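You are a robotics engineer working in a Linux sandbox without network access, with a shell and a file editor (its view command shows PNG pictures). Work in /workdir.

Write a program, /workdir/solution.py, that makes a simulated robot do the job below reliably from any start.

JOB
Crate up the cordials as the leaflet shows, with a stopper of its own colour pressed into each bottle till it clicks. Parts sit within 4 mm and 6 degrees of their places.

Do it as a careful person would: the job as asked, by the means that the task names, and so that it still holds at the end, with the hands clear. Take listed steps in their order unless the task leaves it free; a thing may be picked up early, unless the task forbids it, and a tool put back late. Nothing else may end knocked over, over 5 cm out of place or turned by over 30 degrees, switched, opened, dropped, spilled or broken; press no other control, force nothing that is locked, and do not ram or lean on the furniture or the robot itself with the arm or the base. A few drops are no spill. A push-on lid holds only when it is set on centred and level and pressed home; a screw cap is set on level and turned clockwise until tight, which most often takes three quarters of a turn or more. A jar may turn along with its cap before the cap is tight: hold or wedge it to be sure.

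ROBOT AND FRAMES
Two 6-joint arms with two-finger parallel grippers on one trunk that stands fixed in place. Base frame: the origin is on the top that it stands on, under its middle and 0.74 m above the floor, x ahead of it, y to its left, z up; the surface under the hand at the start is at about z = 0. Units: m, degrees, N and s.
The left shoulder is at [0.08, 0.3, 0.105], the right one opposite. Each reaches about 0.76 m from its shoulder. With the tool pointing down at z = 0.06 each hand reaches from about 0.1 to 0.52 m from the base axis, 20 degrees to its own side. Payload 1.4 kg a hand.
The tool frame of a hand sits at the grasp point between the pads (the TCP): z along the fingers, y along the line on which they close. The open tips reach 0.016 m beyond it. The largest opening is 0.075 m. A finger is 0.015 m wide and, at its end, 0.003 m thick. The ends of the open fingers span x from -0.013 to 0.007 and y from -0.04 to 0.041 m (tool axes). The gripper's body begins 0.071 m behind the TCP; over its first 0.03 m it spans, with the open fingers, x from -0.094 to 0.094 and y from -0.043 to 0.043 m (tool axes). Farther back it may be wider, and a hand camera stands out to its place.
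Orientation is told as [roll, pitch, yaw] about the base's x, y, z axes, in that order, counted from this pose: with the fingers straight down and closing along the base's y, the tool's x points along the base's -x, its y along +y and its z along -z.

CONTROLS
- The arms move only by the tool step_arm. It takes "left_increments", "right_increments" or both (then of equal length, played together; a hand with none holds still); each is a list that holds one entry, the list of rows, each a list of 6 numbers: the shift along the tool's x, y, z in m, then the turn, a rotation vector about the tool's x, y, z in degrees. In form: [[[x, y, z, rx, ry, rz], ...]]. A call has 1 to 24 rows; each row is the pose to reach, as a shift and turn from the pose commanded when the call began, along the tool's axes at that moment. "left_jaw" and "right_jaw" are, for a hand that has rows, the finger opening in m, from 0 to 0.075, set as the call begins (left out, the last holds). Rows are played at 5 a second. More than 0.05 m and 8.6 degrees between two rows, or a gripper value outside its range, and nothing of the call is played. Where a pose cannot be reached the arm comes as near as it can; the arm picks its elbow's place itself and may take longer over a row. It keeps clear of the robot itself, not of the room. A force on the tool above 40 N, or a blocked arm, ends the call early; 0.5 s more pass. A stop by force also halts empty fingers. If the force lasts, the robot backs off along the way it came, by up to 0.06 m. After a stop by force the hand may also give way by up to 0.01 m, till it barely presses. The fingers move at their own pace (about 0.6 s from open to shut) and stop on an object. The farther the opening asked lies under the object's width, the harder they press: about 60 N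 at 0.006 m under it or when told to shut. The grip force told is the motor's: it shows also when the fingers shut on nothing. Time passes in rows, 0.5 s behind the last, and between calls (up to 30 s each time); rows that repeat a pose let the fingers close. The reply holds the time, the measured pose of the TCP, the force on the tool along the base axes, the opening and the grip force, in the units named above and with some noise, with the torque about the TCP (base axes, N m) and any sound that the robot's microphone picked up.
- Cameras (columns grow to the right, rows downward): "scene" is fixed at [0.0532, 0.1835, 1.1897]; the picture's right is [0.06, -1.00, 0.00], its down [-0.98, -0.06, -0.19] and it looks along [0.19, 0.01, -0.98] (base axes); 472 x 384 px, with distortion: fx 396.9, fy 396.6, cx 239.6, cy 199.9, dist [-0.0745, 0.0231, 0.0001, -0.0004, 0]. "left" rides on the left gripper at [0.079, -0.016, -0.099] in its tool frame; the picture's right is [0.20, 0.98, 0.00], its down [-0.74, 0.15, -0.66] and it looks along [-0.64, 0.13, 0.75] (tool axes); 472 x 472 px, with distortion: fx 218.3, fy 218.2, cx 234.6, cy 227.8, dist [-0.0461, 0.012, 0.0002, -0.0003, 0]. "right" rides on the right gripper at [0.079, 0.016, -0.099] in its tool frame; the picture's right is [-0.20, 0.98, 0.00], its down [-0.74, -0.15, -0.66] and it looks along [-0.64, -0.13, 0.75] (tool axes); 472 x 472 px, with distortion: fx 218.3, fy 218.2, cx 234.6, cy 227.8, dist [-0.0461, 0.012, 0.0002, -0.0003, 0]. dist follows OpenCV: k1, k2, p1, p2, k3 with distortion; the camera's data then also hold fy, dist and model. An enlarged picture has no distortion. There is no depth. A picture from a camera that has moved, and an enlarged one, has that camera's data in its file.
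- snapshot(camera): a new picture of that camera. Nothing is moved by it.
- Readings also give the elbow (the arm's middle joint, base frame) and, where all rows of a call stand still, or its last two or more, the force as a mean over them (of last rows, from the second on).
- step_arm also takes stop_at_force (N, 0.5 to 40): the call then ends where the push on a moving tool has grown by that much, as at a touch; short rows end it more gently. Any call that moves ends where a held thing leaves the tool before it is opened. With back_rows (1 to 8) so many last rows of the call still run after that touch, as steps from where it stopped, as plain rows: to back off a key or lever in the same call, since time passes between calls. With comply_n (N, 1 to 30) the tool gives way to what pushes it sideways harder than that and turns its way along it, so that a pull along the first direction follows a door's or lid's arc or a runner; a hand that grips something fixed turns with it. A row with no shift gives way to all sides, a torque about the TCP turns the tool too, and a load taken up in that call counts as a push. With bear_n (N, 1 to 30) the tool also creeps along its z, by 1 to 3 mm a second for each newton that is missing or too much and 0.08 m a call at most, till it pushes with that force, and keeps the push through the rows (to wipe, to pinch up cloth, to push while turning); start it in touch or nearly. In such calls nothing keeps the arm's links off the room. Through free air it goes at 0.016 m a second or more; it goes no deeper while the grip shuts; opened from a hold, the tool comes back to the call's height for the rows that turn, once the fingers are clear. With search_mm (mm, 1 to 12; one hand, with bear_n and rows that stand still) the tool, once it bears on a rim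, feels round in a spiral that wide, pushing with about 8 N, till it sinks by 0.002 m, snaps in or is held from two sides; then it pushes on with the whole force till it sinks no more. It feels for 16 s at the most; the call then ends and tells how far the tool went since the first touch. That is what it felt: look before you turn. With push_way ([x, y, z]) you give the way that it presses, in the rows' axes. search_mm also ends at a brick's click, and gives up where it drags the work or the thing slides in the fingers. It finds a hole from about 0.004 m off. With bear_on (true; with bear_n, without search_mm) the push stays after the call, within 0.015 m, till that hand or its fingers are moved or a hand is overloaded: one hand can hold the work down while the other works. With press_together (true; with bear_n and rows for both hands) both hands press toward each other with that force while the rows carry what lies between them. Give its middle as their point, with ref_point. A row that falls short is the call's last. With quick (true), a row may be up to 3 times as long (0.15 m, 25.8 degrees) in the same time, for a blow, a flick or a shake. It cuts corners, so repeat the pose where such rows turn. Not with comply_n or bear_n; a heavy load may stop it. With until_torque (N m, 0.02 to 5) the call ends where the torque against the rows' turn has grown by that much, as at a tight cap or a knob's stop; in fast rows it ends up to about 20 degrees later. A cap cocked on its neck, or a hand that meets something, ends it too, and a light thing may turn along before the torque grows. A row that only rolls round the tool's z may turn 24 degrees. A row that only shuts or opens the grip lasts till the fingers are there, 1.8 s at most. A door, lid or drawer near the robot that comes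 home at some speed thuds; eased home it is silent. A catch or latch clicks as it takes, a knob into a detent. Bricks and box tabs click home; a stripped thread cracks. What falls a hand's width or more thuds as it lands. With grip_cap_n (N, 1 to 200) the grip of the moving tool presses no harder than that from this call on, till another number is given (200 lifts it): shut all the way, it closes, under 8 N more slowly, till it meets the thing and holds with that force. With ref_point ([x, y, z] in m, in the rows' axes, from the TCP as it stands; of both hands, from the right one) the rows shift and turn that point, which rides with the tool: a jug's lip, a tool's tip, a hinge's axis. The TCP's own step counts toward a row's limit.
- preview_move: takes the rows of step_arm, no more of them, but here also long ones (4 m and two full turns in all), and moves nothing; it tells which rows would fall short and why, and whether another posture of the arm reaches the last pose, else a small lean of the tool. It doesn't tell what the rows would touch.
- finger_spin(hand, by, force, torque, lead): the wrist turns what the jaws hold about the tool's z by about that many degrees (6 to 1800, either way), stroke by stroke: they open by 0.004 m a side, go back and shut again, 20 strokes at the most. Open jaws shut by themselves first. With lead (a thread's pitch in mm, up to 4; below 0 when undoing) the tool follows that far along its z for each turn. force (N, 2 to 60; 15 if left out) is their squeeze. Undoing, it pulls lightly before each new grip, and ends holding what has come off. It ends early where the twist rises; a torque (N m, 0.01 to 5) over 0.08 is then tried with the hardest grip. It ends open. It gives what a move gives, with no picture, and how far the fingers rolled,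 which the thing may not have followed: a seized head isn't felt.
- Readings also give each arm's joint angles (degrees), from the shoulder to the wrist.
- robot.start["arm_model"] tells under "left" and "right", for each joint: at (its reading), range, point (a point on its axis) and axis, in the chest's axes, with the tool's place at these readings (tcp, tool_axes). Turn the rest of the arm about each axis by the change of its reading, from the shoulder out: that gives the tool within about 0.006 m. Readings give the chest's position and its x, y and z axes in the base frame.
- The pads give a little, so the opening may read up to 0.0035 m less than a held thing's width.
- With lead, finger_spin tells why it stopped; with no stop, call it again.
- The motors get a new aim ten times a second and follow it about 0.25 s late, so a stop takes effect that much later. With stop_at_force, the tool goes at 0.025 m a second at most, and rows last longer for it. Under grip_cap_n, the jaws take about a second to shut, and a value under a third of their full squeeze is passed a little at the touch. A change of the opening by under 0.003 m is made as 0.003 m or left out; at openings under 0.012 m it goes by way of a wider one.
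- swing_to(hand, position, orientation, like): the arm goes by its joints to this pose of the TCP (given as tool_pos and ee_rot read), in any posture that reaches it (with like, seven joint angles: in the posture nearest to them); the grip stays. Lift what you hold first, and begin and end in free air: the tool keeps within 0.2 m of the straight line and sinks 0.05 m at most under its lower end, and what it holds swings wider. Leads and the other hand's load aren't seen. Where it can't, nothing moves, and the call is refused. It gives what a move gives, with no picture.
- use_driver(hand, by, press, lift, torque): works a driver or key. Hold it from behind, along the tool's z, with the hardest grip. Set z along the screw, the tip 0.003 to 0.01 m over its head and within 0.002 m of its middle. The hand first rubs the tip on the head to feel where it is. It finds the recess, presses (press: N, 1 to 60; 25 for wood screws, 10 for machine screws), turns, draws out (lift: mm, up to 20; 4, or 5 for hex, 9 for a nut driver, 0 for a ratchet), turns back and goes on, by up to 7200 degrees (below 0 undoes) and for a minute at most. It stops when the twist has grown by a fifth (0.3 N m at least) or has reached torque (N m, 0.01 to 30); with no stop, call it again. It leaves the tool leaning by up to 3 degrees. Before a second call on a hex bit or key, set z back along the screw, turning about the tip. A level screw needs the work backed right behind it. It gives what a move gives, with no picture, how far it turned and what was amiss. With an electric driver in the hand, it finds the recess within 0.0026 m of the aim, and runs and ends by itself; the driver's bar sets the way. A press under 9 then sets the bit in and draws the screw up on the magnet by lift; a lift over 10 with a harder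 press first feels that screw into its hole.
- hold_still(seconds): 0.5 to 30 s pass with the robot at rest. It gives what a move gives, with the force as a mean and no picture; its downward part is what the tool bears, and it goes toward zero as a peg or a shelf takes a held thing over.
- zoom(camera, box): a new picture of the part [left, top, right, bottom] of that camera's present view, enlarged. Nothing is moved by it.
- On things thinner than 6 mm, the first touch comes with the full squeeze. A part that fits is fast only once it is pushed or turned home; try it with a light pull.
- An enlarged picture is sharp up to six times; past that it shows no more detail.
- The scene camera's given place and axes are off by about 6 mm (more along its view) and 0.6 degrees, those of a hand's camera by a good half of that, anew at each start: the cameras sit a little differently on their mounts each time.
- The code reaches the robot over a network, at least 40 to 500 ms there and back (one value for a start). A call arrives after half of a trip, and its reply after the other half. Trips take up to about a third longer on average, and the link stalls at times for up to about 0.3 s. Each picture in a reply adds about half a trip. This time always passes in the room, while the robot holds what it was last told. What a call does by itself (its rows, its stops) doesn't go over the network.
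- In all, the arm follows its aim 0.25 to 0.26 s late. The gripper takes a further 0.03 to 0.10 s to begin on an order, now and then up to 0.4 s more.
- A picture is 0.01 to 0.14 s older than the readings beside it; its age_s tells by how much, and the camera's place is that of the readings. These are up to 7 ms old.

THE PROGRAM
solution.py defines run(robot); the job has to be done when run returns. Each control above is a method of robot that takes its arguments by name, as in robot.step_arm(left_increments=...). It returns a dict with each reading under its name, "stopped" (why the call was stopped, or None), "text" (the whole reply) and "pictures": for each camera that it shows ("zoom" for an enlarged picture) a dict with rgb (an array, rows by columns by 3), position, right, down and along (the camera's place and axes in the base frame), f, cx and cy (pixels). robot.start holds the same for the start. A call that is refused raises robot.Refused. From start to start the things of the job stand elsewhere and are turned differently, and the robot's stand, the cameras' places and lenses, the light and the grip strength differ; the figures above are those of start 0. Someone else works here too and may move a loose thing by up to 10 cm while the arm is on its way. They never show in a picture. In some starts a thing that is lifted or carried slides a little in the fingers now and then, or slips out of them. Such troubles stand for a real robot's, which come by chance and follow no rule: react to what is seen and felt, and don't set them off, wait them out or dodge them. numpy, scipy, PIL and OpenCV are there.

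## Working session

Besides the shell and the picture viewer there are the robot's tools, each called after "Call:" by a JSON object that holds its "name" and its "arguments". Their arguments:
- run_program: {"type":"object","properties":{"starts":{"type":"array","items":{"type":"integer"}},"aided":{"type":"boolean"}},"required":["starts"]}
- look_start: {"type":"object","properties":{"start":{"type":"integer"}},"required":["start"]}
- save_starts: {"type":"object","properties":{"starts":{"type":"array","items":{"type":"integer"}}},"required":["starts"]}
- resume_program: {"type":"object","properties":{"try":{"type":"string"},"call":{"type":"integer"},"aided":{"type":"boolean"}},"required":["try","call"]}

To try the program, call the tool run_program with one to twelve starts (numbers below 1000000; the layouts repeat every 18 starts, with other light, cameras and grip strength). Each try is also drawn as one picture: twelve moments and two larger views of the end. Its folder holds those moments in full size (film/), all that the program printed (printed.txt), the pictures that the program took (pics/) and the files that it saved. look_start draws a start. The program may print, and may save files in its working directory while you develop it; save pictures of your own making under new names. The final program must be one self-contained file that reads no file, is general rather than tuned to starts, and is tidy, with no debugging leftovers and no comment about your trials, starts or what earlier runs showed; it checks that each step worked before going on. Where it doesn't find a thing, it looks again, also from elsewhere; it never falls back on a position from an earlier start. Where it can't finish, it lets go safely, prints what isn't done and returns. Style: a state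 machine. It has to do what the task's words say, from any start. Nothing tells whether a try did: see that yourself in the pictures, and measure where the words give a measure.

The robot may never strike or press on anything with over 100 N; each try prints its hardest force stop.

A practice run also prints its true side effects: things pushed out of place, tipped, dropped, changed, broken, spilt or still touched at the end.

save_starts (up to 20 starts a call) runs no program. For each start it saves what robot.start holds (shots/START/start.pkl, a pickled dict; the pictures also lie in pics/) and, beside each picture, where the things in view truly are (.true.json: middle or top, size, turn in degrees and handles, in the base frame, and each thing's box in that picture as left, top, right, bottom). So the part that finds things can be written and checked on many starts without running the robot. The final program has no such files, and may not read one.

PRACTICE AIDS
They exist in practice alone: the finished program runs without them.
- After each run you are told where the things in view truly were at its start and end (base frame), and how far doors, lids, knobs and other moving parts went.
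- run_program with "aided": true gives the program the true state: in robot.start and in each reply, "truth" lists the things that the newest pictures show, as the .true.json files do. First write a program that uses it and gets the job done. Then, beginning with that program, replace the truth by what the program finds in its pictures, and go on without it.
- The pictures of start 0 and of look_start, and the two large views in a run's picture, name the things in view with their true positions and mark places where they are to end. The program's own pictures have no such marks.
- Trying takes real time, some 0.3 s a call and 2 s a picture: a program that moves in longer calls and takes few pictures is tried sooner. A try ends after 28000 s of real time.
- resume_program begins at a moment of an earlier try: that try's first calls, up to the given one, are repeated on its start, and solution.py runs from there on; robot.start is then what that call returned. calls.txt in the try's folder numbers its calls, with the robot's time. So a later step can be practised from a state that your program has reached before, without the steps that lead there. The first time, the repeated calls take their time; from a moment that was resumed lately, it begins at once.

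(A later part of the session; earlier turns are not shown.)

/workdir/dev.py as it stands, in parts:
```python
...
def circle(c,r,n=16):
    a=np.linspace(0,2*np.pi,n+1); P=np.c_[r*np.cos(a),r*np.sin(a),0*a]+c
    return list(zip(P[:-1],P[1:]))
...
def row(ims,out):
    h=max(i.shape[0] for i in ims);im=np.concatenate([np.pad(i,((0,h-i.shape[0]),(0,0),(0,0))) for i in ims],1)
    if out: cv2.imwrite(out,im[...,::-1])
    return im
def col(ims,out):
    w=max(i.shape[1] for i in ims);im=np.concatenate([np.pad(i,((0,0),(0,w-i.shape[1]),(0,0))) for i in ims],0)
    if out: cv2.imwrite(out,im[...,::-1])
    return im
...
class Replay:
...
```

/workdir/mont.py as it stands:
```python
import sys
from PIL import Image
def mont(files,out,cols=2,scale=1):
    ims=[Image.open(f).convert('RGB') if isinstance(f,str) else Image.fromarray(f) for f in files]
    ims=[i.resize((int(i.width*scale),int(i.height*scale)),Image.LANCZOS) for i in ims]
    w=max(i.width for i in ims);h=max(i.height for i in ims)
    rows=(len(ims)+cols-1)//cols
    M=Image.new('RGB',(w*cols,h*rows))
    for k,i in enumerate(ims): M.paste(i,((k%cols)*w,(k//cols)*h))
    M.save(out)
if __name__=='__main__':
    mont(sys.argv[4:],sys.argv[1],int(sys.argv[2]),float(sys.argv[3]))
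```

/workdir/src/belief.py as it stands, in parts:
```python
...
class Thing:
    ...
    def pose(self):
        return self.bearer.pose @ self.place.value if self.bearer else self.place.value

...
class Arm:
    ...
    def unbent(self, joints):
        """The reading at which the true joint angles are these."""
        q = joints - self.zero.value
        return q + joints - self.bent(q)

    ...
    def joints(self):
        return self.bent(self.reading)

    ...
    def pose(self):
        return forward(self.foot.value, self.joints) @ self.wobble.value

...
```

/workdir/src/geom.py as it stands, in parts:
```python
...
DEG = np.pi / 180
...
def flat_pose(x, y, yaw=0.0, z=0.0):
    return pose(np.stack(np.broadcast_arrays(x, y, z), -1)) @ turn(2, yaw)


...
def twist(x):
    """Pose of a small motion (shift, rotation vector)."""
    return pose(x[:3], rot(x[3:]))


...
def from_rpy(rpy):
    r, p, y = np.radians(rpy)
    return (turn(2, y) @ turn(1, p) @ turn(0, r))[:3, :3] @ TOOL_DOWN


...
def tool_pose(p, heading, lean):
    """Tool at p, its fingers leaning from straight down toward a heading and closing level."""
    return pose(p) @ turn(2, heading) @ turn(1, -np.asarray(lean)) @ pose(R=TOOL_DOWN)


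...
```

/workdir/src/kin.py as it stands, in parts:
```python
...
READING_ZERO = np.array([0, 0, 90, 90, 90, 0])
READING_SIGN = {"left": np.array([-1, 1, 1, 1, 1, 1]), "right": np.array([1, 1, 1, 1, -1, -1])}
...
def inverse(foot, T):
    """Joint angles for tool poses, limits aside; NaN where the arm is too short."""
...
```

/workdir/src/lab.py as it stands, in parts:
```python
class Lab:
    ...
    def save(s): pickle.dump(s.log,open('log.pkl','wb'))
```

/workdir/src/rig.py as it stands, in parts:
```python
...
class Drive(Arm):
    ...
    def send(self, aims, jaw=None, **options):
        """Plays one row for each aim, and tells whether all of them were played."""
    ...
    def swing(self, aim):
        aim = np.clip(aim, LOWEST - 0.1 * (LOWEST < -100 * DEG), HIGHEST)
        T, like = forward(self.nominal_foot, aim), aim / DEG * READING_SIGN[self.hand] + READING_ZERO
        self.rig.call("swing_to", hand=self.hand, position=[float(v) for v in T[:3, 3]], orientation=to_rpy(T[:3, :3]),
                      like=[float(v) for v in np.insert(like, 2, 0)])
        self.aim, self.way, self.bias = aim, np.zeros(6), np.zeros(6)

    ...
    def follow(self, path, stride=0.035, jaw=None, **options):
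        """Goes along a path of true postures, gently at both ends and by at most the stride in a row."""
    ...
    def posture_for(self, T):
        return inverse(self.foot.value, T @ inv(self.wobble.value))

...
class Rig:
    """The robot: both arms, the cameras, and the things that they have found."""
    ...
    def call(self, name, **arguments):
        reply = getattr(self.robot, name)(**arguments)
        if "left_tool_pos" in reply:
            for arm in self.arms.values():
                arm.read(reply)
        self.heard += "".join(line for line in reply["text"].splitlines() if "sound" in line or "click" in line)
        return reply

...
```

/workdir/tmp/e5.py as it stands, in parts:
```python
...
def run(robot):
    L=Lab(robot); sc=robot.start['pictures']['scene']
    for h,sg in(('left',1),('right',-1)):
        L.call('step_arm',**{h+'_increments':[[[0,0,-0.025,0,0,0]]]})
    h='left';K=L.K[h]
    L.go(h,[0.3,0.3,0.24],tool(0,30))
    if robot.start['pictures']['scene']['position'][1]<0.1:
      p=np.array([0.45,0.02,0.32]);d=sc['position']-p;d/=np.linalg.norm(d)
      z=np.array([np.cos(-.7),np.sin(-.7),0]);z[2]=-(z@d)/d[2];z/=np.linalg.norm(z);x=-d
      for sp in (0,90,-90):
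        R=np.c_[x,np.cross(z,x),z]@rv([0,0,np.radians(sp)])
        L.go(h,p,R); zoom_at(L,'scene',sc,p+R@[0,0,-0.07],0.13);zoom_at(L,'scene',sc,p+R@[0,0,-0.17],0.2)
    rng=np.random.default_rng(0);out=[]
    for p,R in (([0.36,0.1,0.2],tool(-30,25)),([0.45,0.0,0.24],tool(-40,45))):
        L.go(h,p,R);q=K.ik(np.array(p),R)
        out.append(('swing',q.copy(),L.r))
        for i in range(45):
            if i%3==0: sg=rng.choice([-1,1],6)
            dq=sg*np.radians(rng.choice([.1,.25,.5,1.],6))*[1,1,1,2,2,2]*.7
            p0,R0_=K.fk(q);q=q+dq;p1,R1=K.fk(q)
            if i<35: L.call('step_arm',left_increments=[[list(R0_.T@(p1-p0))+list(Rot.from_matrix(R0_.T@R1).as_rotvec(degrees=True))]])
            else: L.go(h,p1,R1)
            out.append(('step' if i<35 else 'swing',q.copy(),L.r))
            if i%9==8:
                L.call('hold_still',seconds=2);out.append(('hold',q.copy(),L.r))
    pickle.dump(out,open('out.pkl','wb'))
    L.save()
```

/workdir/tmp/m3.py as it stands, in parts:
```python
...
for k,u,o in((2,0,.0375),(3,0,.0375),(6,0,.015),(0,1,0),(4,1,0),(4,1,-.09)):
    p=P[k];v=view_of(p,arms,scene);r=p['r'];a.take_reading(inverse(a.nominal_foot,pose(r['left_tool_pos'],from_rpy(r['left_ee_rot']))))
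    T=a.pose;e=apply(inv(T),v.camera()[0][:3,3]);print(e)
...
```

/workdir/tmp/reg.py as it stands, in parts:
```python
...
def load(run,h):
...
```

```bash
cd /workdir; cat src/rig.py; cat tmp/e7.py tmp/recorder.py build.py dev.py tmp/replay.py
```

```text
from space import *

# ---------------------------------------------------------------- driving the arms


class Trouble(Exception):
    """A step did not work as meant."""


class Drive(Arm):
    """Moves an arm. A joint trails its aim by its friction, so the aim runs that far ahead of where it should be."""
    FRICTION = np.radians([0.25, 0.65, 0.55, 0.6, 0.42, 0.38])
    STIFFNESS = np.array([80, 80, 80, 10, 10, 10.0])

    def __init__(self, rig, hand):
        super().__init__(rig.belief, hand, rig.robot.start)
        self.rig, self.aim, self.way, self.bias = rig, self.reading.copy(), np.zeros(6), np.zeros(6)

    def read(self, reply):
        T = pose(reply[self.hand + "_tool_pos"], from_rpy(reply[self.hand + "_ee_rot"]))
        q = inverse(self.nominal_foot, T)
        if np.isnan(q).any():
            q = np.radians((np.delete(reply[self.hand + "_joint angles"], 2) - READING_ZERO) * READING_SIGN[self.hand])
        self.take_reading(q)
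        self.jaw, self.force = reply[self.hand + "_grip_width"], np.array(reply[self.hand + "_ft_force"])

    def sag(self, q):
        """How far the aim must lie off a reading to bear the load."""
        return -self.payload_torques(link_frames(self.nominal_foot, q)) / self.STIFFNESS

    def send(self, aims, jaw=None, **options):
        """Plays one row for each aim, and tells whether all of them were played."""
        while len(aims):
            rows = [untwist(T) for T in inv(forward(self.nominal_foot, self.aim)) @ forward(self.nominal_foot, np.array(aims[:24]))]
            count = next((k for k, row in enumerate(rows) if norm(row[3:]) > 2.4), len(rows))
            rows = [[float(v) for v in np.r_[row[:3], row[3:] / DEG]] for row in rows[:count]]
            grip = {} if jaw is None else {self.hand + "_jaw": float(jaw)}
            for aim in aims[:count]:
                self.trail = np.where(np.abs(aims[count - 1] - aim) > 1.5 * DEG, np.sign(aims[count - 1] - aim), self.trail)
            reply = self.rig.call("step_arm", **{self.hand + "_increments": [rows]}, **grip, **options)
            self.aim, aims, jaw = aims[count - 1], aims[count:], None
            if reply["stopped"] or "out of reach" in reply["text"]:
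                self.resume()
                return False
        return True

    def resume(self):
        """Makes the aim known again, by sending the arm to where it is."""
        self.swing(self.reading + self.sag(self.reading))

    def swing(self, aim):
        aim = np.clip(aim, LOWEST - 0.1 * (LOWEST < -100 * DEG), HIGHEST)
        T, like = forward(self.nominal_foot, aim), aim / DEG * READING_SIGN[self.hand] + READING_ZERO
        self.rig.call("swing_to", hand=self.hand, position=[float(v) for v in T[:3, 3]], orientation=to_rpy(T[:3, :3]),
                      like=[float(v) for v in np.insert(like, 2, 0)])
        self.aim, self.way, self.bias = aim, np.zeros(6), np.zeros(6)

    def aims_for(self, readings):
        """The aims that bring the motors through these readings."""
        aims, last = [], self.reading
        for q in readings:
            moves = np.abs(q - last) > 0.04 * DEG
            self.way, last = np.where(moves, np.sign(q - last), self.way), np.where(moves, q, last)
            aims.append(np.clip(q + self.sag(q) + self.bias + self.way * self.FRICTION, LOWEST, HIGHEST))
        return aims

    @property
    def lag(self):
        """How far the aim lies beyond the reading, apart from what friction and load explain."""
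        return self.aim - self.reading - self.sag(self.reading) - self.way * self.FRICTION

    def follow(self, path, stride=0.035, jaw=None, **options):
        """Goes along a path of true postures, gently at both ends and by at most the stride in a row."""
        lengths = np.r_[0, np.cumsum(np.maximum(travel(np.diff(path, axis=0)), 1e-9))]
        count = int(np.ceil(lengths[-1] / stride + 0.5))
        shares = np.convolve(np.r_[np.ones(count)], [0.25, 0.5, 0.25]) if count > 1 else np.array([0.7, 0.3])
        marks = np.unique(np.r_[np.cumsum(shares) / shares.sum() * lengths[-1], lengths[1:-1]])
        postures = np.array([np.interp(marks, lengths, joint) for joint in np.transpose(path)]).T
        aims = self.within_row_limits(self.aims_for([self.unbent(q) for q in postures]))
        return self.send(aims + aims[-1:], jaw, **options)

    def within_row_limits(self, aims):
        rows, last = [], self.aim
        for aim in aims:
            step = untwist(inv(forward(self.nominal_foot, last)) @ forward(self.nominal_foot, aim))
            rows += list(np.linspace(last, aim, int(max(norm(step[:3]) / 0.045, norm(step[3:]) / (7.5 * DEG))) + 2)[1:])
            last = aim
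        return rows

    def posture_for(self, T):
        return inverse(self.foot.value, T @ inv(self.wobble.value))

    def glide(self, T, stride=0.012, **options):
        """Takes the tool along a straight line to a pose."""
        start = self.pose
        step = untwist(inv(start) @ T)
        shares = np.linspace(0, 1, int(norm(step[:3]) / 0.02) + 2)
        path = self.posture_for(start @ np.array([twist(step * share) for share in shares]))
        if np.isnan(path).any():
            raise Trouble(f"the {self.hand} arm is too short")
        return self.follow(path, stride, **options)

    def miss(self, T, point):
        """How far a point that rides on the tool is from where it would be with the tool at T."""
        return apply(self.pose, point) - apply(T, point)

    def settle(self, T, points=np.zeros((1, 3)), tolerance=0.0007, tries=5):
        """Corrects the aim till these points on the tool are where they should be. Height counts for less."""
        for _ in range(tries):
            if norm(self.miss(T, points) * [1, 1, 0.5]).max() < tolerance:
                return True
            self.bias = self.lag
            aim = self.aims_for([self.unbent(self.posture_for(T))])
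            self.send(self.within_row_limits(aim) + aim)
        return norm(self.miss(T, points) * [1, 1, 0.5]).max() < tolerance

    def grip(self, jaw, rows=4, **options):
        self.send([self.aim] * rows, jaw, **options)


class Rig:
    """The robot: both arms, the cameras, and the things that they have found."""

    def __init__(self, robot):
        self.robot, self.belief, self.rng = robot, Belief(), np.random.default_rng(0)
        self.arms = {hand: Drive(self, hand) for hand in HANDS}
        self.lenses = {name: View(robot.start["pictures"][name], None) for name in HANDS + ("scene",)}
        self.scene = Estimate(self.belief, camera_pose(robot.start["pictures"]["scene"]),
                              np.array([0.006, 0.006, 0.01, 0.011, 0.011, 0.011]))
        for name, lens in self.lenses.items():
            lens.camera = self.arms[name].camera if name in HANDS else self.scene.mounted
        self.things, self.heard = [], ""

    def call(self, name, **arguments):
        reply = getattr(self.robot, name)(**arguments)
        if "left_tool_pos" in reply:
            for arm in self.arms.values():
                arm.read(reply)
        self.heard += "".join(line for line in reply["text"].splitlines() if "sound" in line or "click" in line)
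        return reply

    def balls(self):
        return np.concatenate([arm.balls() for arm in self.arms.values()] + [POLE_BALLS])

    def known(self):
        return [thing for thing in self.things if thing.known]

    def picture(self, name, middle=None, half=None):
        """A view from a camera: whole, or enlarged about a pixel."""
        lens = self.lenses[name]
        if middle is None:
            picture = self.call("snapshot", camera=name)["pictures"][name]
        else:
            half = min(max(half, lens.size[0] / 12), lens.size[0] / 2) * lens.size / lens.size[0]
            middle = np.clip(middle, half, lens.size - half)
            frame = [int(round(v)) for v in np.r_[middle - half, middle + half]]
            picture = self.call("zoom", camera=name, box=frame)["pictures"]["zoom"]
        if name in HANDS:
            arm = self.arms[name]
            q = inverse(arm.nominal_foot, camera_pose(picture) @ inv(arm.nominal_mount))
            arm.take_reading(np.where(np.isnan(q), arm.reading, q))
        return View(picture, lens.camera)

    def picture_of(self, name, points):
        """A view from a camera, enlarged to just hold these points."""
        lens = self.lenses[name]
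        uv = np.clip(lens.pixels(points), 0, lens.size)
        half = ((uv.max(0) - uv.min(0)) * lens.size[0] / lens.size).max() / 2 + 4
        return self.picture(name) if half > lens.size[0] * 0.42 else self.picture(name, (uv.max(0) + uv.min(0)) / 2, half)

    def fit(self, view, wanted=None, search=True):
        outlines = fit_view(self.belief, view, wanted or self.known(), self.known(), self.balls, self.rng, search)
        return {outline.thing: outline for outline in outlines}
HOME = np.radians([0, -15, -25, -15, 0, 0])
def rise(arm):
    T = arm.pose; path = [arm.joints]
    heading = arm.joints[0]
    for z in np.arange(T[2, 3] + 0.02, 0.33, 0.02):
        Q = inverse(arm.foot.value, tool_pose((T[0, 3], T[1, 3], z), heading, np.arange(0, 70) * DEG))
        ok = Q[:, 3] < -3 * DEG
        q = Q[ok.argmax()].copy(); q[4:] = path[0][4:]; path.append(q)
    arm.follow(np.array(path), 0.02)
    arm.swing(arm.unbent(np.r_[heading, HOME[1:]]))
def run(robot):
    rig = Rig(robot); np.set_printoptions(precision=2, suppress=True)
    for arm in rig.arms.values(): rise(arm)
    lens = rig.lenses['scene']; eye = lens.camera()[0][:3, 3]
    X = corners(np.arange(0.05, 0.76, 0.04), np.arange(-0.66, 0.6, 0.04), [0.03])
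    X = X[lens.shows(lens.pixels(X))]
    weight = np.ones(len(X))
    for rnd in range(2):
        for h, arm in rig.arms.items():
            Q = np.array([np.r_[a * SIDE[h] * DEG, HOME[1:]] for a in range(-15, 136, 15)])
            cover = np.array([behind_balls(eye, X, b) for b in arm_balls(link_frames(arm.foot.value, Q), hand_balls(h, .075))])
            k = (cover @ weight).argmin(); weight[cover[k]] *= 10
            arm.follow(np.array([arm.joints, Q[k]]), 0.06)
        rig.picture('scene')
        if rnd == 0:
            for u in (0.2, 0.5, 0.8):
                for v in (0.2, 0.5, 0.8): rig.picture('scene', lens.size * [u, v], lens.size[0] * 0.2)
    import pickle
    out = []
    arm = rig.arms['left']; rng = np.random.default_rng(int(eye[0] * 1e4) % 1000)
    arm.follow(np.array([arm.joints, HOME]), 0.06)
    for k in range(5):
        T = tool_pose(np.array([0.33, 0.2, 0.30]) + rng.uniform(-0.04, 0.04, 3) * [1, 1, .3], rng.uniform(-0.7, 0), 55 * DEG)
        arm.follow(np.array([arm.joints, arm.posture_for(lifted(T, 0.02))]))
        def note(tag, T): out.append((k, tag, (arm.joints - arm.posture_for(T)) / DEG, arm.miss(T, np.zeros(3)) * 1e3, arm.lag / DEG, arm.way.copy()))
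        arm.glide(T); note('glide', T)
        for i in range(4):
            arm.settle(T, tolerance=0.0001, tries=1); note('settle', T)
        for i in range(3):
            T = lifted(T, -0.008); arm.bias = arm.lag; arm.glide(T, 0.004); note('down', T)
    pickle.dump(out, open('out.pkl', 'wb'))


# ---- dev recorder
import pickle as _pickle, time as _time, traceback as _tb
class _Rec:
    def __init__(s, robot):
        s._r = robot; s.start = robot.start; s.Refused = robot.Refused; s.log = [('start', {}, robot.start)]
    def __getattr__(s, name):
        def f(**kw):
            try: r = getattr(s._r, name)(**kw)
            except s.Refused as e:
                s.log.append((name, kw, str(e))); raise
            c = dict(r); c['pictures'] = {k: {a: b for a, b in p.items() if a != 'rgb'} for k, p in r.get('pictures', {}).items()}
            s.log.append((name, kw, c)); return r
        return f
_run = run
def run(robot):
    r = _Rec(robot); t = _time.process_time()
    try: _run(r)
    except Exception: _tb.print_exc(file=__import__('sys').stdout)
    finally:
        _pickle.dump(r.log, open('rec.pkl', 'wb')); print('calls', len(r.log), 'cpu %.0f' % (_time.process_time() - t))
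import sys,re
mods=sys.argv[1].split(',') if len(sys.argv)>1 and sys.argv[1] else None
order='geom kin shapes belief vision space rig survey plan job'.split()
files=[f'src/{m}.py' for m in (mods or order)]+sys.argv[2:]
out=''
for f in files:
    s=open(f).read()
    s=re.sub(r'^from (%s) import \*\n+'%'|'.join(order),'',s,flags=re.M)
    out+=('\n\n' if out else '')+s.strip('\n')+'\n'
open('solution.py','w').write(out); print(len(out.splitlines()),'lines')
import sys;sys.path.insert(0,'/workdir/src')
import numpy as np, cv2, pickle, json, glob
from scipy.spatial.transform import Rotation as Rot
from mont import mont
np.set_printoptions(precision=4,suppress=True,linewidth=170)
def camR(p):
    R=np.array([p['right'],p['down'],p['along']]).T
    u,_,vt=np.linalg.svd(R); return u@vt
def proj(p,X,R=None,t=None):
    R=camR(p) if R is None else R; t=np.array(p['position']) if t is None else t
    Y=(np.atleast_2d(X)-t)@R
    z=np.maximum(Y[:,2],1e-3);x=Y[:,0]/z;y=Y[:,1]/z
    if p.get('dist') is not None:
        k1,k2,p1,p2,_=p['dist']; r2=np.minimum(x*x+y*y,3); d=1+k1*r2+k2*r2*r2
        x,y=x*d+2*p1*x*y+p2*(r2+2*x*x),y*d+p1*(r2+2*y*y)+2*p2*x*y
    return np.c_[p['f']*x+p['cx'],p.get('fy',p['f'])*y+p['cy']]
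def Rz(d):
    return Rot.from_euler('z',d,degrees=True).as_matrix()
def box_edges(c,size,yaw):
    s=np.array(size)/2; V=np.array([[i,j,k] for i in(-1,1) for j in(-1,1) for k in(-1,1)])*s
    V=V@Rz(yaw).T+c
    return [(V[a],V[b]) for a in range(8) for b in range(a) if bin(a^b).count('1')==1]
def draw(img,p,segs,col=(0,255,0),R=None,t=None,sc=1):
    for a,b in segs:
        X=a+np.linspace(0,1,12)[:,None]*(b-a)
        uv=(proj(p,X,R,t)+0.5)*sc-0.5
        if np.abs(uv).max()<5000: cv2.polylines(img,[np.round(uv*16).astype(np.int32)],False,col,1,cv2.LINE_AA,4)
def circle(c,r,n=16):
    a=np.linspace(0,2*np.pi,n+1); P=np.c_[r*np.cos(a),r*np.sin(a),0*a]+c
    return list(zip(P[:-1],P[1:]))
def truth(i):
    T={}
    for c in ['scene','left','right']:
        for x in json.load(open(f'/workdir/shots/{i}/pics/000_{c}.true.json'))['things']:
            T[(x['name'],tuple(x['centre']))]=x
    return list(T.values())
def truth_segs(T):
    S=[]
    for x in T:
        c=np.array(x['centre'])
        if 'stopper' in x['name']: S+=circle([c[0],c[1],0.029],0.015)
        elif 'bottle' in x['name']: S+=circle([c[0],c[1],0.165],0.013)+circle([c[0],c[1],0.0],0.026)
        elif 'leaf' not in x['name']: S+=box_edges(c,x['size'],x['yaw'])
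    return S
def pics(run):
    log=pickle.load(open(glob.glob(f'/workdir/runs/{run}')[0]+'/log.pkl','rb')); out=[]; last=log[0][2]
    for n,kw,r in log:
        if 'left_tool_pos' in r: last=r
        if n=='start': continue
        for k,p in r['pictures'].items():
            p=dict(p); p['cam']=kw.get('camera',k); p['r']=last; p['zoom']=k=='zoom'; out.append(p)
    return log,out
def overlay(view,outlines,sc=2,r=1.0):
    from geom import inv
    im=cv2.resize(view.rgb,None,fx=sc,fy=sc,interpolation=cv2.INTER_CUBIC)
    C,J=view.camera()
    for o in outlines:
        o.linearise(C,J); o.match(1)
        for u,t in zip((o.uv+.5)*sc-.5,o.trust):
            cv2.circle(im,tuple(np.round(u*16).astype(int)),int(16*r),(0,255,0) if t>.4 else (0,80,255),-1,cv2.LINE_AA,4)
    return im
FLAV=dict(purple='plum',yellow='apple',pink='rhubarb',plum='plum',apple='apple',rhubarb='rhubarb')
def ortho(view,O,U,V,ur,vr,res=1e-4,grid=.005):
    us=np.arange(ur[0],ur[1],res);vs=np.arange(vr[1],vr[0],-res)
    X=np.array(O)+us[None,:,None]*np.array(U)+vs[:,None,None]*np.array(V)
    uv=view.pixels(X.reshape(-1,3)).reshape(len(vs),len(us),2).astype(np.float32)
    im=cv2.remap(view.rgb,uv,None,cv2.INTER_CUBIC); im=np.clip(im*1.25,0,255).astype(np.uint8); ov=im.copy()
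    for u in np.arange(np.ceil(ur[0]/grid),ur[1]/grid)*grid:
        x=int(round((u-ur[0])/res));cv2.line(ov,(x,0),(x,len(vs)),(0,255,255),1);cv2.putText(im,'%d'%round(u*1e3),(x+1,10),0,.35,(0,255,255))
    for v in np.arange(np.ceil(vr[0]/grid),vr[1]/grid)*grid:
        y=int(round((vr[1]-v)/res));cv2.line(ov,(0,y),(len(us),y),(0,255,255),1);cv2.putText(im,'%d'%round(v*1e3),(0,y-1),0,.35,(0,255,255))
    return cv2.addWeighted(im,.7,ov,.3,0)
def row(ims,out):
    h=max(i.shape[0] for i in ims);im=np.concatenate([np.pad(i,((0,h-i.shape[0]),(0,0),(0,0))) for i in ims],1)
    if out: cv2.imwrite(out,im[...,::-1])
    return im
def col(ims,out):
    w=max(i.shape[1] for i in ims);im=np.concatenate([np.pad(i,((0,0),(0,w-i.shape[1]),(0,0))) for i in ims],0)
    if out: cv2.imwrite(out,im[...,::-1])
    return im
def draw_balls(view,balls,sc=1,im=None):
    from geom import inv,apply
    im=cv2.resize(view.rgb,None,fx=sc,fy=sc,interpolation=cv2.INTER_CUBIC) if im is None else im
    Y=apply(inv(view.camera()[0]),balls[:,:3]);uv=(view.project(Y)+.5)*sc-.5
    for u,y,r in zip(uv,Y,balls[:,3]):
        if y[2]>.03 and abs(u).max()<3000: cv2.circle(im,tuple(np.round(u*16).astype(int)),int(16*sc*view.focal[0]*r/y[2]),(0,255,0),1,cv2.LINE_AA,4)
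    return im
class Replay:
    class Refused(Exception): pass
    def __init__(s,run,strict=True):
        s.dir=sorted(glob.glob(f'/workdir/runs/{run}'))[-1]; s.log=pickle.load(open(s.dir+'/rec.pkl','rb')); s.start=s.log[0][2]; s.k=0; s.strict=strict
    def reply(s,k):
        n,kw,r=s.log[k]
        if isinstance(r,str): raise s.Refused(r)
        r=dict(r); r['pictures']={c:dict(p,rgb=np.ascontiguousarray(cv2.imread(f'{s.dir}/pics/{k:03d}_{c}.png')[...,::-1])) for c,p in r['pictures'].items()}
        return r
    def __getattr__(s,name):
        def f(**kw):
            s.k+=1
            if s.k>=len(s.log): raise SystemExit('end of log')
            if s.log[s.k][0]!=name or kw.get('camera')!=s.log[s.k][1].get('camera'): raise SystemExit(f'diverged at {s.k}: {name} vs {s.log[s.k][0]}')
            return s.reply(s.k)
        return f
from dev import *
from vision import *
import time
def setup(start,layout,extra=True):
    B=Belief(); arms={h:Arm(B,h,start) for h in HANDS}
    scene=Estimate(B,camera_pose(start['pictures']['scene']),np.array([.006,.006,.01,.01,.01,.01]))
    things=[]
    for x in truth(layout):
        n=x['name'];c=x['centre'];T=flat_pose(c[0],c[1],x['yaw']*DEG,x['foot_top_z'][0]);sg=spread([.001,.001,.0001],[.001,.001,.01])
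        if x['tilt']>10 and 'divider' not in n: continue
        if 'crate' in n: t=Thing(B,'crate',Crate())
        elif 'long' in n: t=Thing(B,'long divider',Divider(.171,(-.0295,.0295),True));sg[3:5]=.03
        elif 'short' in n: t=Thing(B,'short divider',Divider(.112,(0,),False));sg[3:5]=.03
        elif 'bottle' in n: t=Thing(B,'bottle',Bottle(FLAV[n.split()[0]]),FLAV[n.split()[0]])
        elif 'stopper' in n and 'block' not in n: t=Thing(B,'stopper',Stopper(FLAV[n.split()[0]]),FLAV[n.split()[0]])
        else: continue
        t.put(T,sg); things.append(t)
    return B,arms,scene,things
def view_of(p,arms,scene):
    if p['cam']=='scene': return View(p,scene.mounted)
    a=arms[p['cam']]; a.take_reading(inverse(a.nominal_foot,camera_pose(p)@inv(a.nominal_mount))); return View(p,a.camera)
nob=lambda: np.array([[0,0,-5,.01]])
if __name__=='__main__':
  for run in sys.argv[1:]:
    log,P=pics(run);B,arms,scene,things=setup(log[0][2],3);rng=np.random.default_rng(0);ims=[];t0=time.time()
    for i,p in enumerate(P):
        v=view_of(p,arms,scene);C0=v.camera()[0]
        o=fit_view(B,v,things,things,nob,rng);d=untwist(inv(C0)@v.camera()[0])
        if i%3==0: print(i,p['cam'],'%.1fmm %.2f'%(norm(d[:3])*1e3,norm(d[3:])/DEG),' '.join('%s%d:%.2f'%(x.thing.name[0]+x.thing.kind[0],len(x.edge),x.support) for x in o))
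        ims.append(overlay(v,o,1,.8))
    print(time.time()-t0)
    for a in arms.values(): print(a.zero.value/DEG,a.flex.value/DEG,a.play.value/DEG,untwist(inv(a.nominal_mount)@a.mount.value))
    mont(ims[::6][:12],'tmp/a.png',4,.9)
```

```bash
cd /workdir; cat > tmp/t.py <<'E'
from dev import *
import collections
D=collections.defaultdict(list)
for f in sorted(glob.glob('runs/009*/out.pkl')):
    out=pickle.load(open(f,'rb')); c=collections.Counter()
    for k,tag,je,miss,lag,way in out:
        D[(tag,c[k,tag])].append(np.r_[je,miss,lag]); c[k,tag]+=1
np.set_printoptions(precision=2)
for k,v in D.items():
    v=np.array(v); print(k,'rms j',np.sqrt((v[:,:6]**2).mean(0)),'mm',np.sqrt((v[:,6:9]**2).mean(0)),'med xy',np.median(np.hypot(v[:,6],v[:,7])).round(2),'lag',np.sqrt((v[:,9:]**2).mean(0)))
out=pickle.load(open('runs/009_start11/out.pkl','rb'))
for k,tag,je,miss,lag,way in out[:24]: print(k,tag,je,miss,lag,way)
E
./py tmp/t.py
```

```text
('glide', 0) rms j [0.24 0.32 0.29 0.33 0.27 0.24] mm [0.81 1.03 1.  ] med xy 1.08 lag [0.2  0.31 0.2  0.23 0.28 0.21]
('settle', 0) rms j [0.16 0.43 0.29 0.29 0.29 0.17] mm [1.21 0.93 2.19] med xy 1.15 lag [0.18 0.33 0.29 0.24 0.24 0.18]
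('settle', 1) rms j [0.13 0.53 0.28 0.3  0.31 0.17] mm [1.63 1.01 2.89] med xy 1.53 lag [0.22 0.32 0.27 0.25 0.28 0.19]
('settle', 2) rms j [0.16 0.55 0.27 0.31 0.29 0.18] mm [1.81 1.08 3.03] med xy 1.95 lag [0.21 0.33 0.26 0.22 0.23 0.17]
('settle', 3) rms j [0.15 0.51 0.3  0.33 0.29 0.16] mm [1.88 1.17 3.04] med xy 2.13 lag [0.2  0.31 0.3  0.29 0.27 0.18]
('down', 0) rms j [0.14 0.39 0.39 0.34 0.33 0.19] mm [1.29 0.84 2.38] med xy 1.19 lag [0.21 0.36 0.23 0.23 0.27 0.19]
('down', 1) rms j [0.14 0.22 0.25 0.24 0.26 0.19] mm [0.6  0.8  1.07] med xy 0.8 lag [0.25 0.42 0.2  0.19 0.24 0.17]
('down', 2) rms j [0.17 0.19 0.27 0.23 0.31 0.2 ] mm [0.59 0.73 0.87] med xy 0.72 lag [0.21 0.36 0.2  0.2  0.28 0.18]
0 glide [-0.2  -0.21 -0.09  0.11  0.52  0.07] [-0.82  0.7   1.35] [ 0.2   0.21  0.09 -0.11 -0.52 -0.04] [-1. -1.  1. -1.  1. -1.]
0 settle [ 0.19  0.49  0.12 -0.06 -0.81 -0.2 ] [ 1.31 -1.65 -3.08] [-0.26 -0.32 -0.04 -0.04  0.4   0.29] [ 1.  1.  1. -1. -1. -1.]
0 settle [-0.06 -0.74  0.16  0.14  0.39  0.01] [-2.68  1.67  2.09] [ 0.07  0.45 -0.21 -0.21 -0.1   0.11] [-1. -1. -1.  1.  1.  1.]
0 settle [-0.06  0.69 -0.24 -0.17 -0.23  0.23] [ 2.56 -2.02 -1.23] [-0.13 -0.27  0.05  0.    0.23 -0.11] [ 1.  1. -1. -1. -1.  1.]
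0 settle [-0.01 -0.8   0.27 -0.12  0.33 -0.  ] [-2.18  1.65  2.37] [-0.12  0.56 -0.25  0.09 -0.2   0.05] [ 1. -1.  1.  1.  1. -1.]
0 down [-0.01  0.09 -0.38  0.26 -0.09 -0.27] [-0.18 -0.06  1.41] [-0.02  0.43  0.13 -0.13 -0.01  0.32] [ 1. -1.  1. -1. -1. -1.]
0 down [ 0.03 -0.02  0.37 -0.32  0.05 -0.  ] [ 0.57  0.11 -1.48] [-0.14  0.49 -0.24  0.2  -0.15  0.16] [ 1. -1.  1. -1.  1.  1.]
0 down [ 0.03  0.08 -0.04  0.08 -0.19  0.24] [-0.12 -0.6  -0.38] [-0.13  0.4  -0.2   0.12  0.14 -0.08] [ 1. -1.  1. -1. -1.  1.]
1 glide [-0.17  0.02 -0.05  0.04 -0.14 -0.28] [-0.39 -0.83  0.12] [ 0.03  0.47 -0.22  0.2  -0.12  0.43] [-1. -1.  1. -1.  1. -1.]
1 settle [-0.09 -0.1   0.02 -0.01 -0.06  0.21] [-0.57 -0.57  0.32] [-0.14  0.57 -0.24  0.22 -0.05  0.07] [ 1. -1.  1. -1.  1.  1.]
1 settle [ 0.17  0.73  0.16 -0.11  0.12 -0.15] [ 2.96  0.09 -3.65] [-0.31 -0.2  -0.4   0.33 -0.18  0.38] [ 1.  1.  1. -1.  1. -1.]
1 settle [-0.31 -0.37 -0.26  0.4  -0.16  0.47] [-2.98 -1.11  1.96] [ 0.26  0.2  -0.13 -0.1   0.09 -0.25] [-1. -1. -1.  1. -1.  1.]
1 settle [ 0.18  0.54 -0.12 -0.14  0.12 -0.16] [ 2.61  0.26 -0.95] [-0.17 -0.38 -0.03  0.08 -0.14  0.07] [ 1.  1.  1. -1.  1. -1.]
1 down [-0.36 -0.62 -0.18  0.32  0.1   0.1 ] [-3.16 -0.14  2.72] [ 0.45  0.27  0.14 -0.22 -0.14 -0.19] [-1. -1.  1. -1. -1.  1.]
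1 down [ 0.35 -0.3   0.52 -0.48 -0.46 -0.1 ] [ 0.28  0.16 -0.83] [-0.16  0.57 -0.38  0.27  0.33  0.07] [ 1. -1.  1. -1. -1. -1.]
1 down [ 0.1   0.31 -0.39  0.32  0.15  0.03] [0.54 0.71 0.41] [-0.    0.26  0.   -0.05  0.08 -0.12] [-1. -1.  1. -1.  1.  1.]
2 glide [-0.22  0.29 -0.28  0.41  0.01  0.28] [-0.38 -1.3  -0.71] [-0.13  0.32 -0.12 -0.11  0.42 -0.21] [ 1. -1.  1. -1. -1.  1.]
2 settle [-0.22  0.29 -0.28  0.37  0.17  0.18] [-0.15 -0.85 -0.54] [ 0.16  0.03  0.15 -0.47  0.15 -0.23] [ 1. -1.  1. -1. -1. -1.]
2 settle [-0.22 -0.28  0.45 -0.35  0.17 -0.13] [-0.49 -0.44 -0.58] [ 0.24  0.3  -0.3  -0.12  0.06 -0.11] [ 1. -1.  1. -1. -1. -1.]
2 settle [ 0.34  0.31  0.28 -0.24 -0.07 -0.13] [ 1.84  1.02 -2.8 ] [-0.1  -0.05 -0.56  0.09  0.16 -0.08] [ 1.  1. -1.  1. -1.  1.]
2 settle [ 0.26 -0.37 -0.07 -0.07  0.14 -0.08] [-0.38  2.22  2.59] [-0.1   0.36 -0.5   0.16 -0.08 -0.06] [-1. -1. -1.  1.  1.  1.]
2 down [-0.23 -0.18 -0.52  0.14 -0.05  0.22] [-0.8  -1.29  4.01] [ 0.12  0.54 -0.    0.08  0.08 -0.28] [-1. -1.  1. -1. -1.  1.]
2 down [ 0.21  0.32  0.03  0.06 -0.21 -0.47] [ 0.91  0.55 -2.03] [-0.35  0.22 -0.03  0.02  0.29  0.35] [ 1. -1.  1. -1.  1. -1.]
2 down [-0.35 -0.22  0.41 -0.18  0.75  0.47] [-0.63  0.19 -0.9 ] [ 0.26  0.43 -0.45  0.21 -0.56 -0.28] [-1. -1.  1. -1.  1.  1.]
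```

View /workdir/start0/pics/000_scene.png

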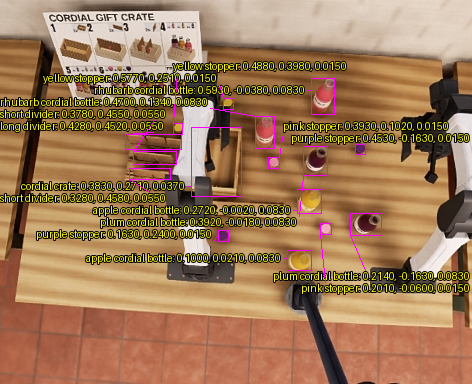

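```bash
cd /workdir; cat > tmp/t.py <<'E'
from dev import *
from rig import *
import matplotlib
E
./py tmp/t.py 2>&1 | tail -1
cat > tmp/t.py <<'E'
from dev import *
from rig import *
rows=[]
for s in range(9,18):
    R=Replay(f'009_start{s}'); foot=flat_pose(0.06,0.3); aim=None; last=None
    for n,kw,r in R.log[1:]:
        if n=='swing_to' and kw['hand']=='left': aim=pose(kw['position'],from_rpy(kw['orientation'])); last=None
        if n=='step_arm' and 'left_increments' in kw and aim is not None:
            x=np.array(kw['left_increments'][0][-1]); aim=aim@twist(np.r_[x[:3],x[3:]*DEG])
            qa=inverse(foot,aim); q=inverse(foot,pose(r['left_tool_pos'],from_rpy(r['left_ee_rot'])))
            q2=np.radians((np.delete(r['left_joint angles'],2)-READING_ZERO)*READING_SIGN['left'])
            if last is not None: rows.append(np.r_[s,qa-last[0],q-last[1],qa-q,last[0]-last[1],q2-q]/np.r_[1,[DEG]*30])
            last=qa,q
rows=np.array(rows); np.save('tmp/fr.npy',rows)
print('reading diff',rows[:,25:].std(0))
def plot(x,y,c,xr,yr,title,W=330):
    im=np.full((W,W,3),255,np.uint8)
    for g in np.arange(-5,5,.5):
        X=int((g+xr)/2/xr*W);Y=int((yr-g)/2/yr*W);cc=(0,0,0) if g==0 else (220,220,220)
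        cv2.line(im,(X,0),(X,W),cc);cv2.line(im,(0,Y),(W,Y),cc)
    cols=np.random.default_rng(1).integers(0,230,(20,3))
    for a,b,k in zip(x,y,c): cv2.circle(im,(int((np.clip(a,-xr*.98,xr*.98)+xr)/2/xr*W),int((yr-b)/2/yr*W)),2,tuple(int(v) for v in cols[int(k)]),-1)
    cv2.putText(im,title,(4,14),0,.45,(0,0,0)); return im
a=[plot(rows[:,7+j],rows[:,13+j],rows[:,0],2.5,1.6,f'j{j+1} x=dq y=aim-q') for j in range(6)]
b=[plot(rows[:,1+j]+rows[:,19+j],rows[:,7+j],rows[:,0],2.5,2,f'j{j+1} x=aim-q0 y=dq') for j in range(6)]
col([row(a[:3],None),row(a[3:],None),row(b[:3],None),row(b[3:],None)],'tmp/a.png')
E
./py tmp/t.py
```

```text
ModuleNotFoundError: No module named 'matplotlib'
reading diff [0.0573 0.0496 0.0679 0.0579 0.0776 0.0507]
```

View /workdir/tmp/a.png

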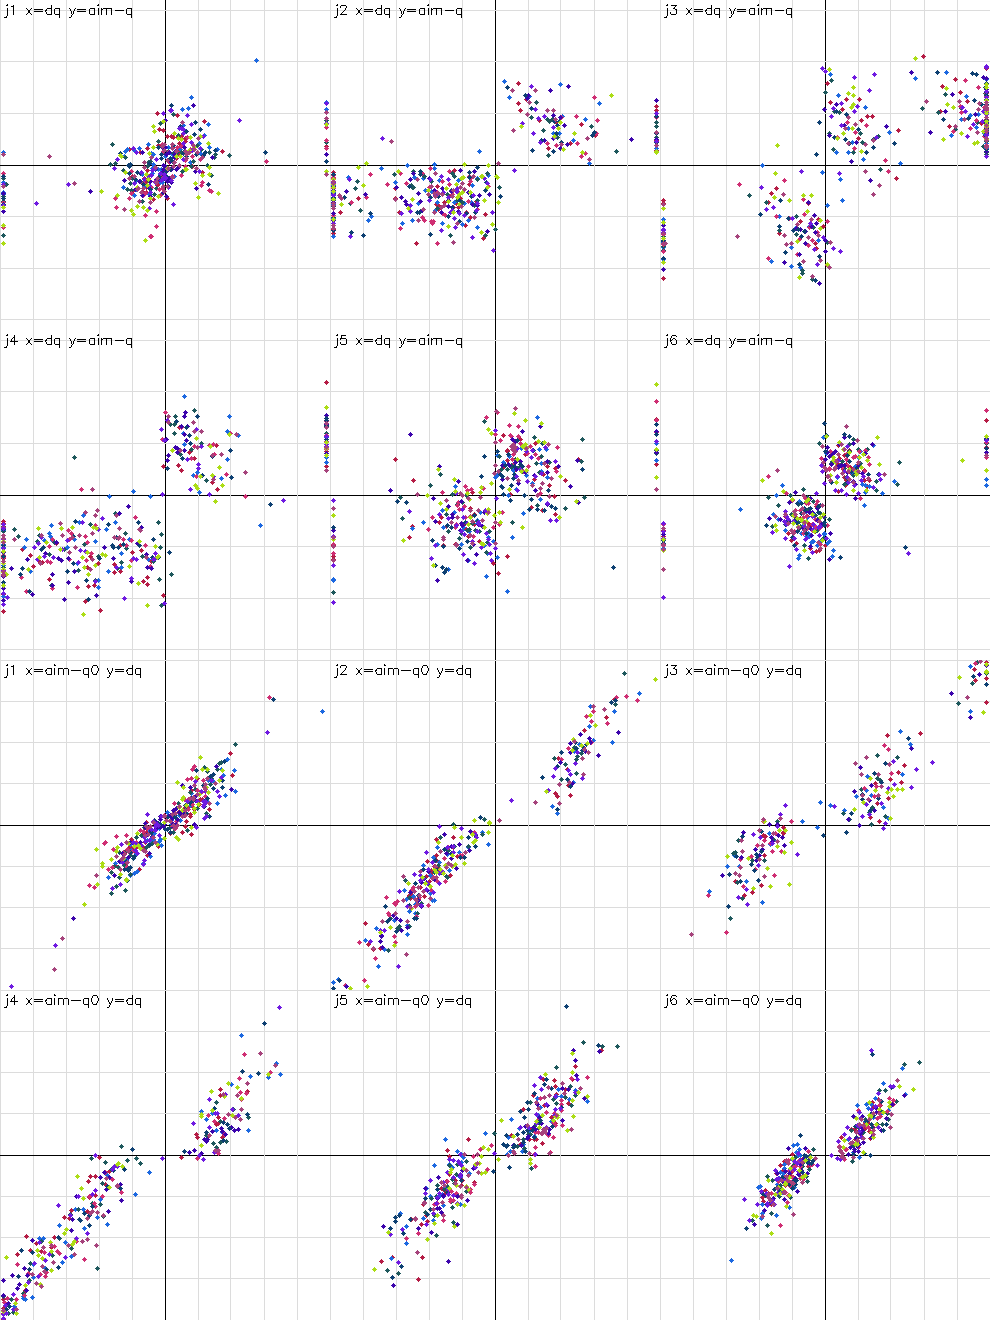

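```bash
cd /workdir; cat > tmp/e8.py <<'E'
HOME = np.radians([0, -15, -25, -15, 0, 0])
def rise(arm):
    T = arm.pose; path = [arm.joints]
    heading = arm.joints[0]
    for z in np.arange(T[2, 3] + 0.02, 0.33, 0.02):
        Q = inverse(arm.foot.value, tool_pose((T[0, 3], T[1, 3], z), heading, np.arange(0, 70) * DEG))
        ok = Q[:, 3] < -3 * DEG
        q = Q[ok.argmax()].copy(); q[4:] = path[0][4:]; path.append(q)
    arm.follow(np.array(path), 0.02)
    arm.swing(arm.unbent(np.r_[heading, HOME[1:]]))
def run(robot):
    import pickle
    rig = Rig(robot); out = []
    arm = rig.arms['right']; rise(arm)
    T = tool_pose((0.36, -0.25, 0.3), 0.3, 55 * DEG)
    arm.follow(np.array([arm.joints, arm.posture_for(T)]))
    def note(tag): out.append((tag, arm.aim / DEG, arm.reading / DEG, arm.force.copy()))
    note('start')
    for i in range(6): rig.call('hold_still', seconds=0.5); note('hold')
    for i in range(8): arm.send([arm.aim] * 2); note('same')
    for i in range(3): rig.call('hold_still', seconds=3); note('hold3')
    for s in (1, -1):
        for i in range(14): arm.send([arm.aim + s * 0.2 * DEG] * 2); note('creep')
    for s in (1, -1):
        for i in range(8): arm.send([arm.aim + s * 0.5 * DEG] * 1); note('creep1')
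    for s in (1, -1):
        for i in range(8): arm.send([arm.aim + s * 0.5 * DEG] * 5); note('creep5')
    for i in range(8): arm.swing(arm.aim + 0.4 * DEG); note('swing')
    pickle.dump(out, open('out.pkl', 'wb'))
E
./py build.py geom,kin,shapes,belief,vision,space,rig tmp/e8.py tmp/recorder.py
```

```text
1188 lines
```

Call:
{"name": "run_program", "arguments": {"starts": [3,4], "aided": true}}

```text
start 3: the program ran to its end; ended at 130 s after 89 calls; force stops 0; side effects: none; picture: runs/010_start3/film.png
truly, at the start (base frame, m): cordial crate middle [0.401, 0.018, 0.037], turned -92.0 degrees; long divider middle [0.379, 0.263, 0.055], turned -99.0 degrees; short divider middle [0.28, 0.278, 0.055], turned -99.0 degrees; short divider middle [0.329, 0.271, 0.055], turned -99.0 degrees; plum cordial bottle middle [0.246, -0.396, 0.083], turned 153.0 degrees; apple cordial bottle middle [0.548, -0.347, 0.083], turned -73.0 degrees; rhubarb cordial bottle middle [0.334, -0.351, 0.083], turned -154.0 degrees; rhubarb cordial bottle middle [0.561, -0.081, 0.083], turned -121.0 degrees; apple cordial bottle middle [0.111, -0.151, 0.083], turned 9.0 degrees; plum cordial bottle middle [0.621, -0.218, 0.083], turned 95.0 degrees; purple stopper middle [0.186, 0.221, 0.015], turned -78.0 degrees; yellow stopper middle [0.203, 0.017, 0.015], turned 98.0 degrees; pink stopper middle [0.424, -0.195, 0.015], turned -91.0 degrees; pink stopper middle [0.331, -0.257, 0.015], turned 17.0 degrees; yellow stopper middle [0.151, 0.053, 0.015], turned -19.0 degrees; purple stopper middle [0.459, 0.205, 0.015], turned 99.0 degrees
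truly, at the end (base frame, m): cordial crate middle [0.401, 0.018, 0.037], turned -92.0 degrees; long divider middle [0.379, 0.263, 0.055], turned -99.0 degrees; short divider middle [0.28, 0.278, 0.055], turned -99.0 degrees; short divider middle [0.329, 0.271, 0.055], turned -99.0 degrees; plum cordial bottle middle [0.246, -0.396, 0.083], turned 153.0 degrees; apple cordial bottle middle [0.548, -0.347, 0.083], turned -73.0 degrees; rhubarb cordial bottle middle [0.334, -0.351, 0.083], turned -154.0 degrees; rhubarb cordial bottle middle [0.561, -0.081, 0.083], turned -121.0 degrees; apple cordial bottle middle [0.111, -0.151, 0.083], turned 9.0 degrees; plum cordial bottle middle [0.621, -0.218, 0.083], turned 95.0 degrees; purple stopper middle [0.186, 0.221, 0.015], turned -78.0 degrees; yellow stopper middle [0.203, 0.017, 0.015], turned 98.0 degrees; pink stopper middle [0.424, -0.195, 0.015], turned -91.0 degrees; pink stopper middle [0.331, -0.257, 0.015], turned 17.0 degrees; yellow stopper middle [0.151, 0.053, 0.015], turned -19.0 degrees; purple stopper middle [0.459, 0.205, 0.015], turned 99.0 degrees
calls 90 cpu 0

start 4: the program ran to its end; ended at 119 s after 89 calls; force stops 0; side effects: none; picture: runs/010_start4/film.png
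truly, at the start (base frame, m): cordial crate middle [0.396, -0.118, 0.037], turned -123.0 degrees; long divider middle [0.496, 0.119, 0.055], turned -89.0 degrees; short divider middle [0.396, 0.117, 0.055], turned -89.0 degrees; short divider middle [0.446, 0.118, 0.055], turned -89.0 degrees; plum cordial bottle middle [0.224, -0.504, 0.083], turned -7.0 degrees; apple cordial bottle middle [0.396, -0.408, 0.083], turned -171.0 degrees; rhubarb cordial bottle middle [0.538, -0.524, 0.083], turned -10.0 degrees; rhubarb cordial bottle middle [0.544, -0.403, 0.083], turned 116.0 degrees; apple cordial bottle middle [0.232, -0.422, 0.083], turned -37.0 degrees; plum cordial bottle middle [0.341, -0.327, 0.083], turned 18.0 degrees; purple stopper middle [0.285, 0.116, 0.015], turned -33.0 degrees; yellow stopper middle [0.196, 0.044, 0.015], turned 91.0 degrees; pink stopper middle [0.164, -0.007, 0.015], turned 46.0 degrees; pink stopper middle [0.517, -0.325, 0.015], turned -89.0 degrees; yellow stopper middle [0.146, -0.236, 0.015], turned -139.0 degrees; purple stopper middle [0.539, -0.175, 0.015], turned 21.0 degrees
truly, at the end (base frame, m): cordial crate middle [0.396, -0.118, 0.037], turned -123.0 degrees; long divider middle [0.496, 0.119, 0.055], turned -89.0 degrees; short divider middle [0.396, 0.117, 0.055], turned -89.0 degrees; short divider middle [0.446, 0.118, 0.055], turned -89.0 degrees; plum cordial bottle middle [0.224, -0.504, 0.083], turned -7.0 degrees; apple cordial bottle middle [0.396, -0.408, 0.083], turned -171.0 degrees; rhubarb cordial bottle middle [0.538, -0.524, 0.083], turned -10.0 degrees; rhubarb cordial bottle middle [0.544, -0.403, 0.083], turned 116.0 degrees; apple cordial bottle middle [0.232, -0.422, 0.083], turned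 -37.0 degrees; plum cordial bottle middle [0.341, -0.327, 0.083], turned 18.0 degrees; purple stopper middle [0.285, 0.116, 0.015], turned -33.0 degrees; yellow stopper middle [0.196, 0.044, 0.015], turned 91.0 degrees; pink stopper middle [0.164, -0.007, 0.015], turned 46.0 degrees; pink stopper middle [0.517, -0.325, 0.015], turned -89.0 degrees; yellow stopper middle [0.146, -0.236, 0.015], turned -139.0 degrees; purple stopper middle [0.539, -0.175, 0.015], turned 21.0 degrees
calls 90 cpu 0
```

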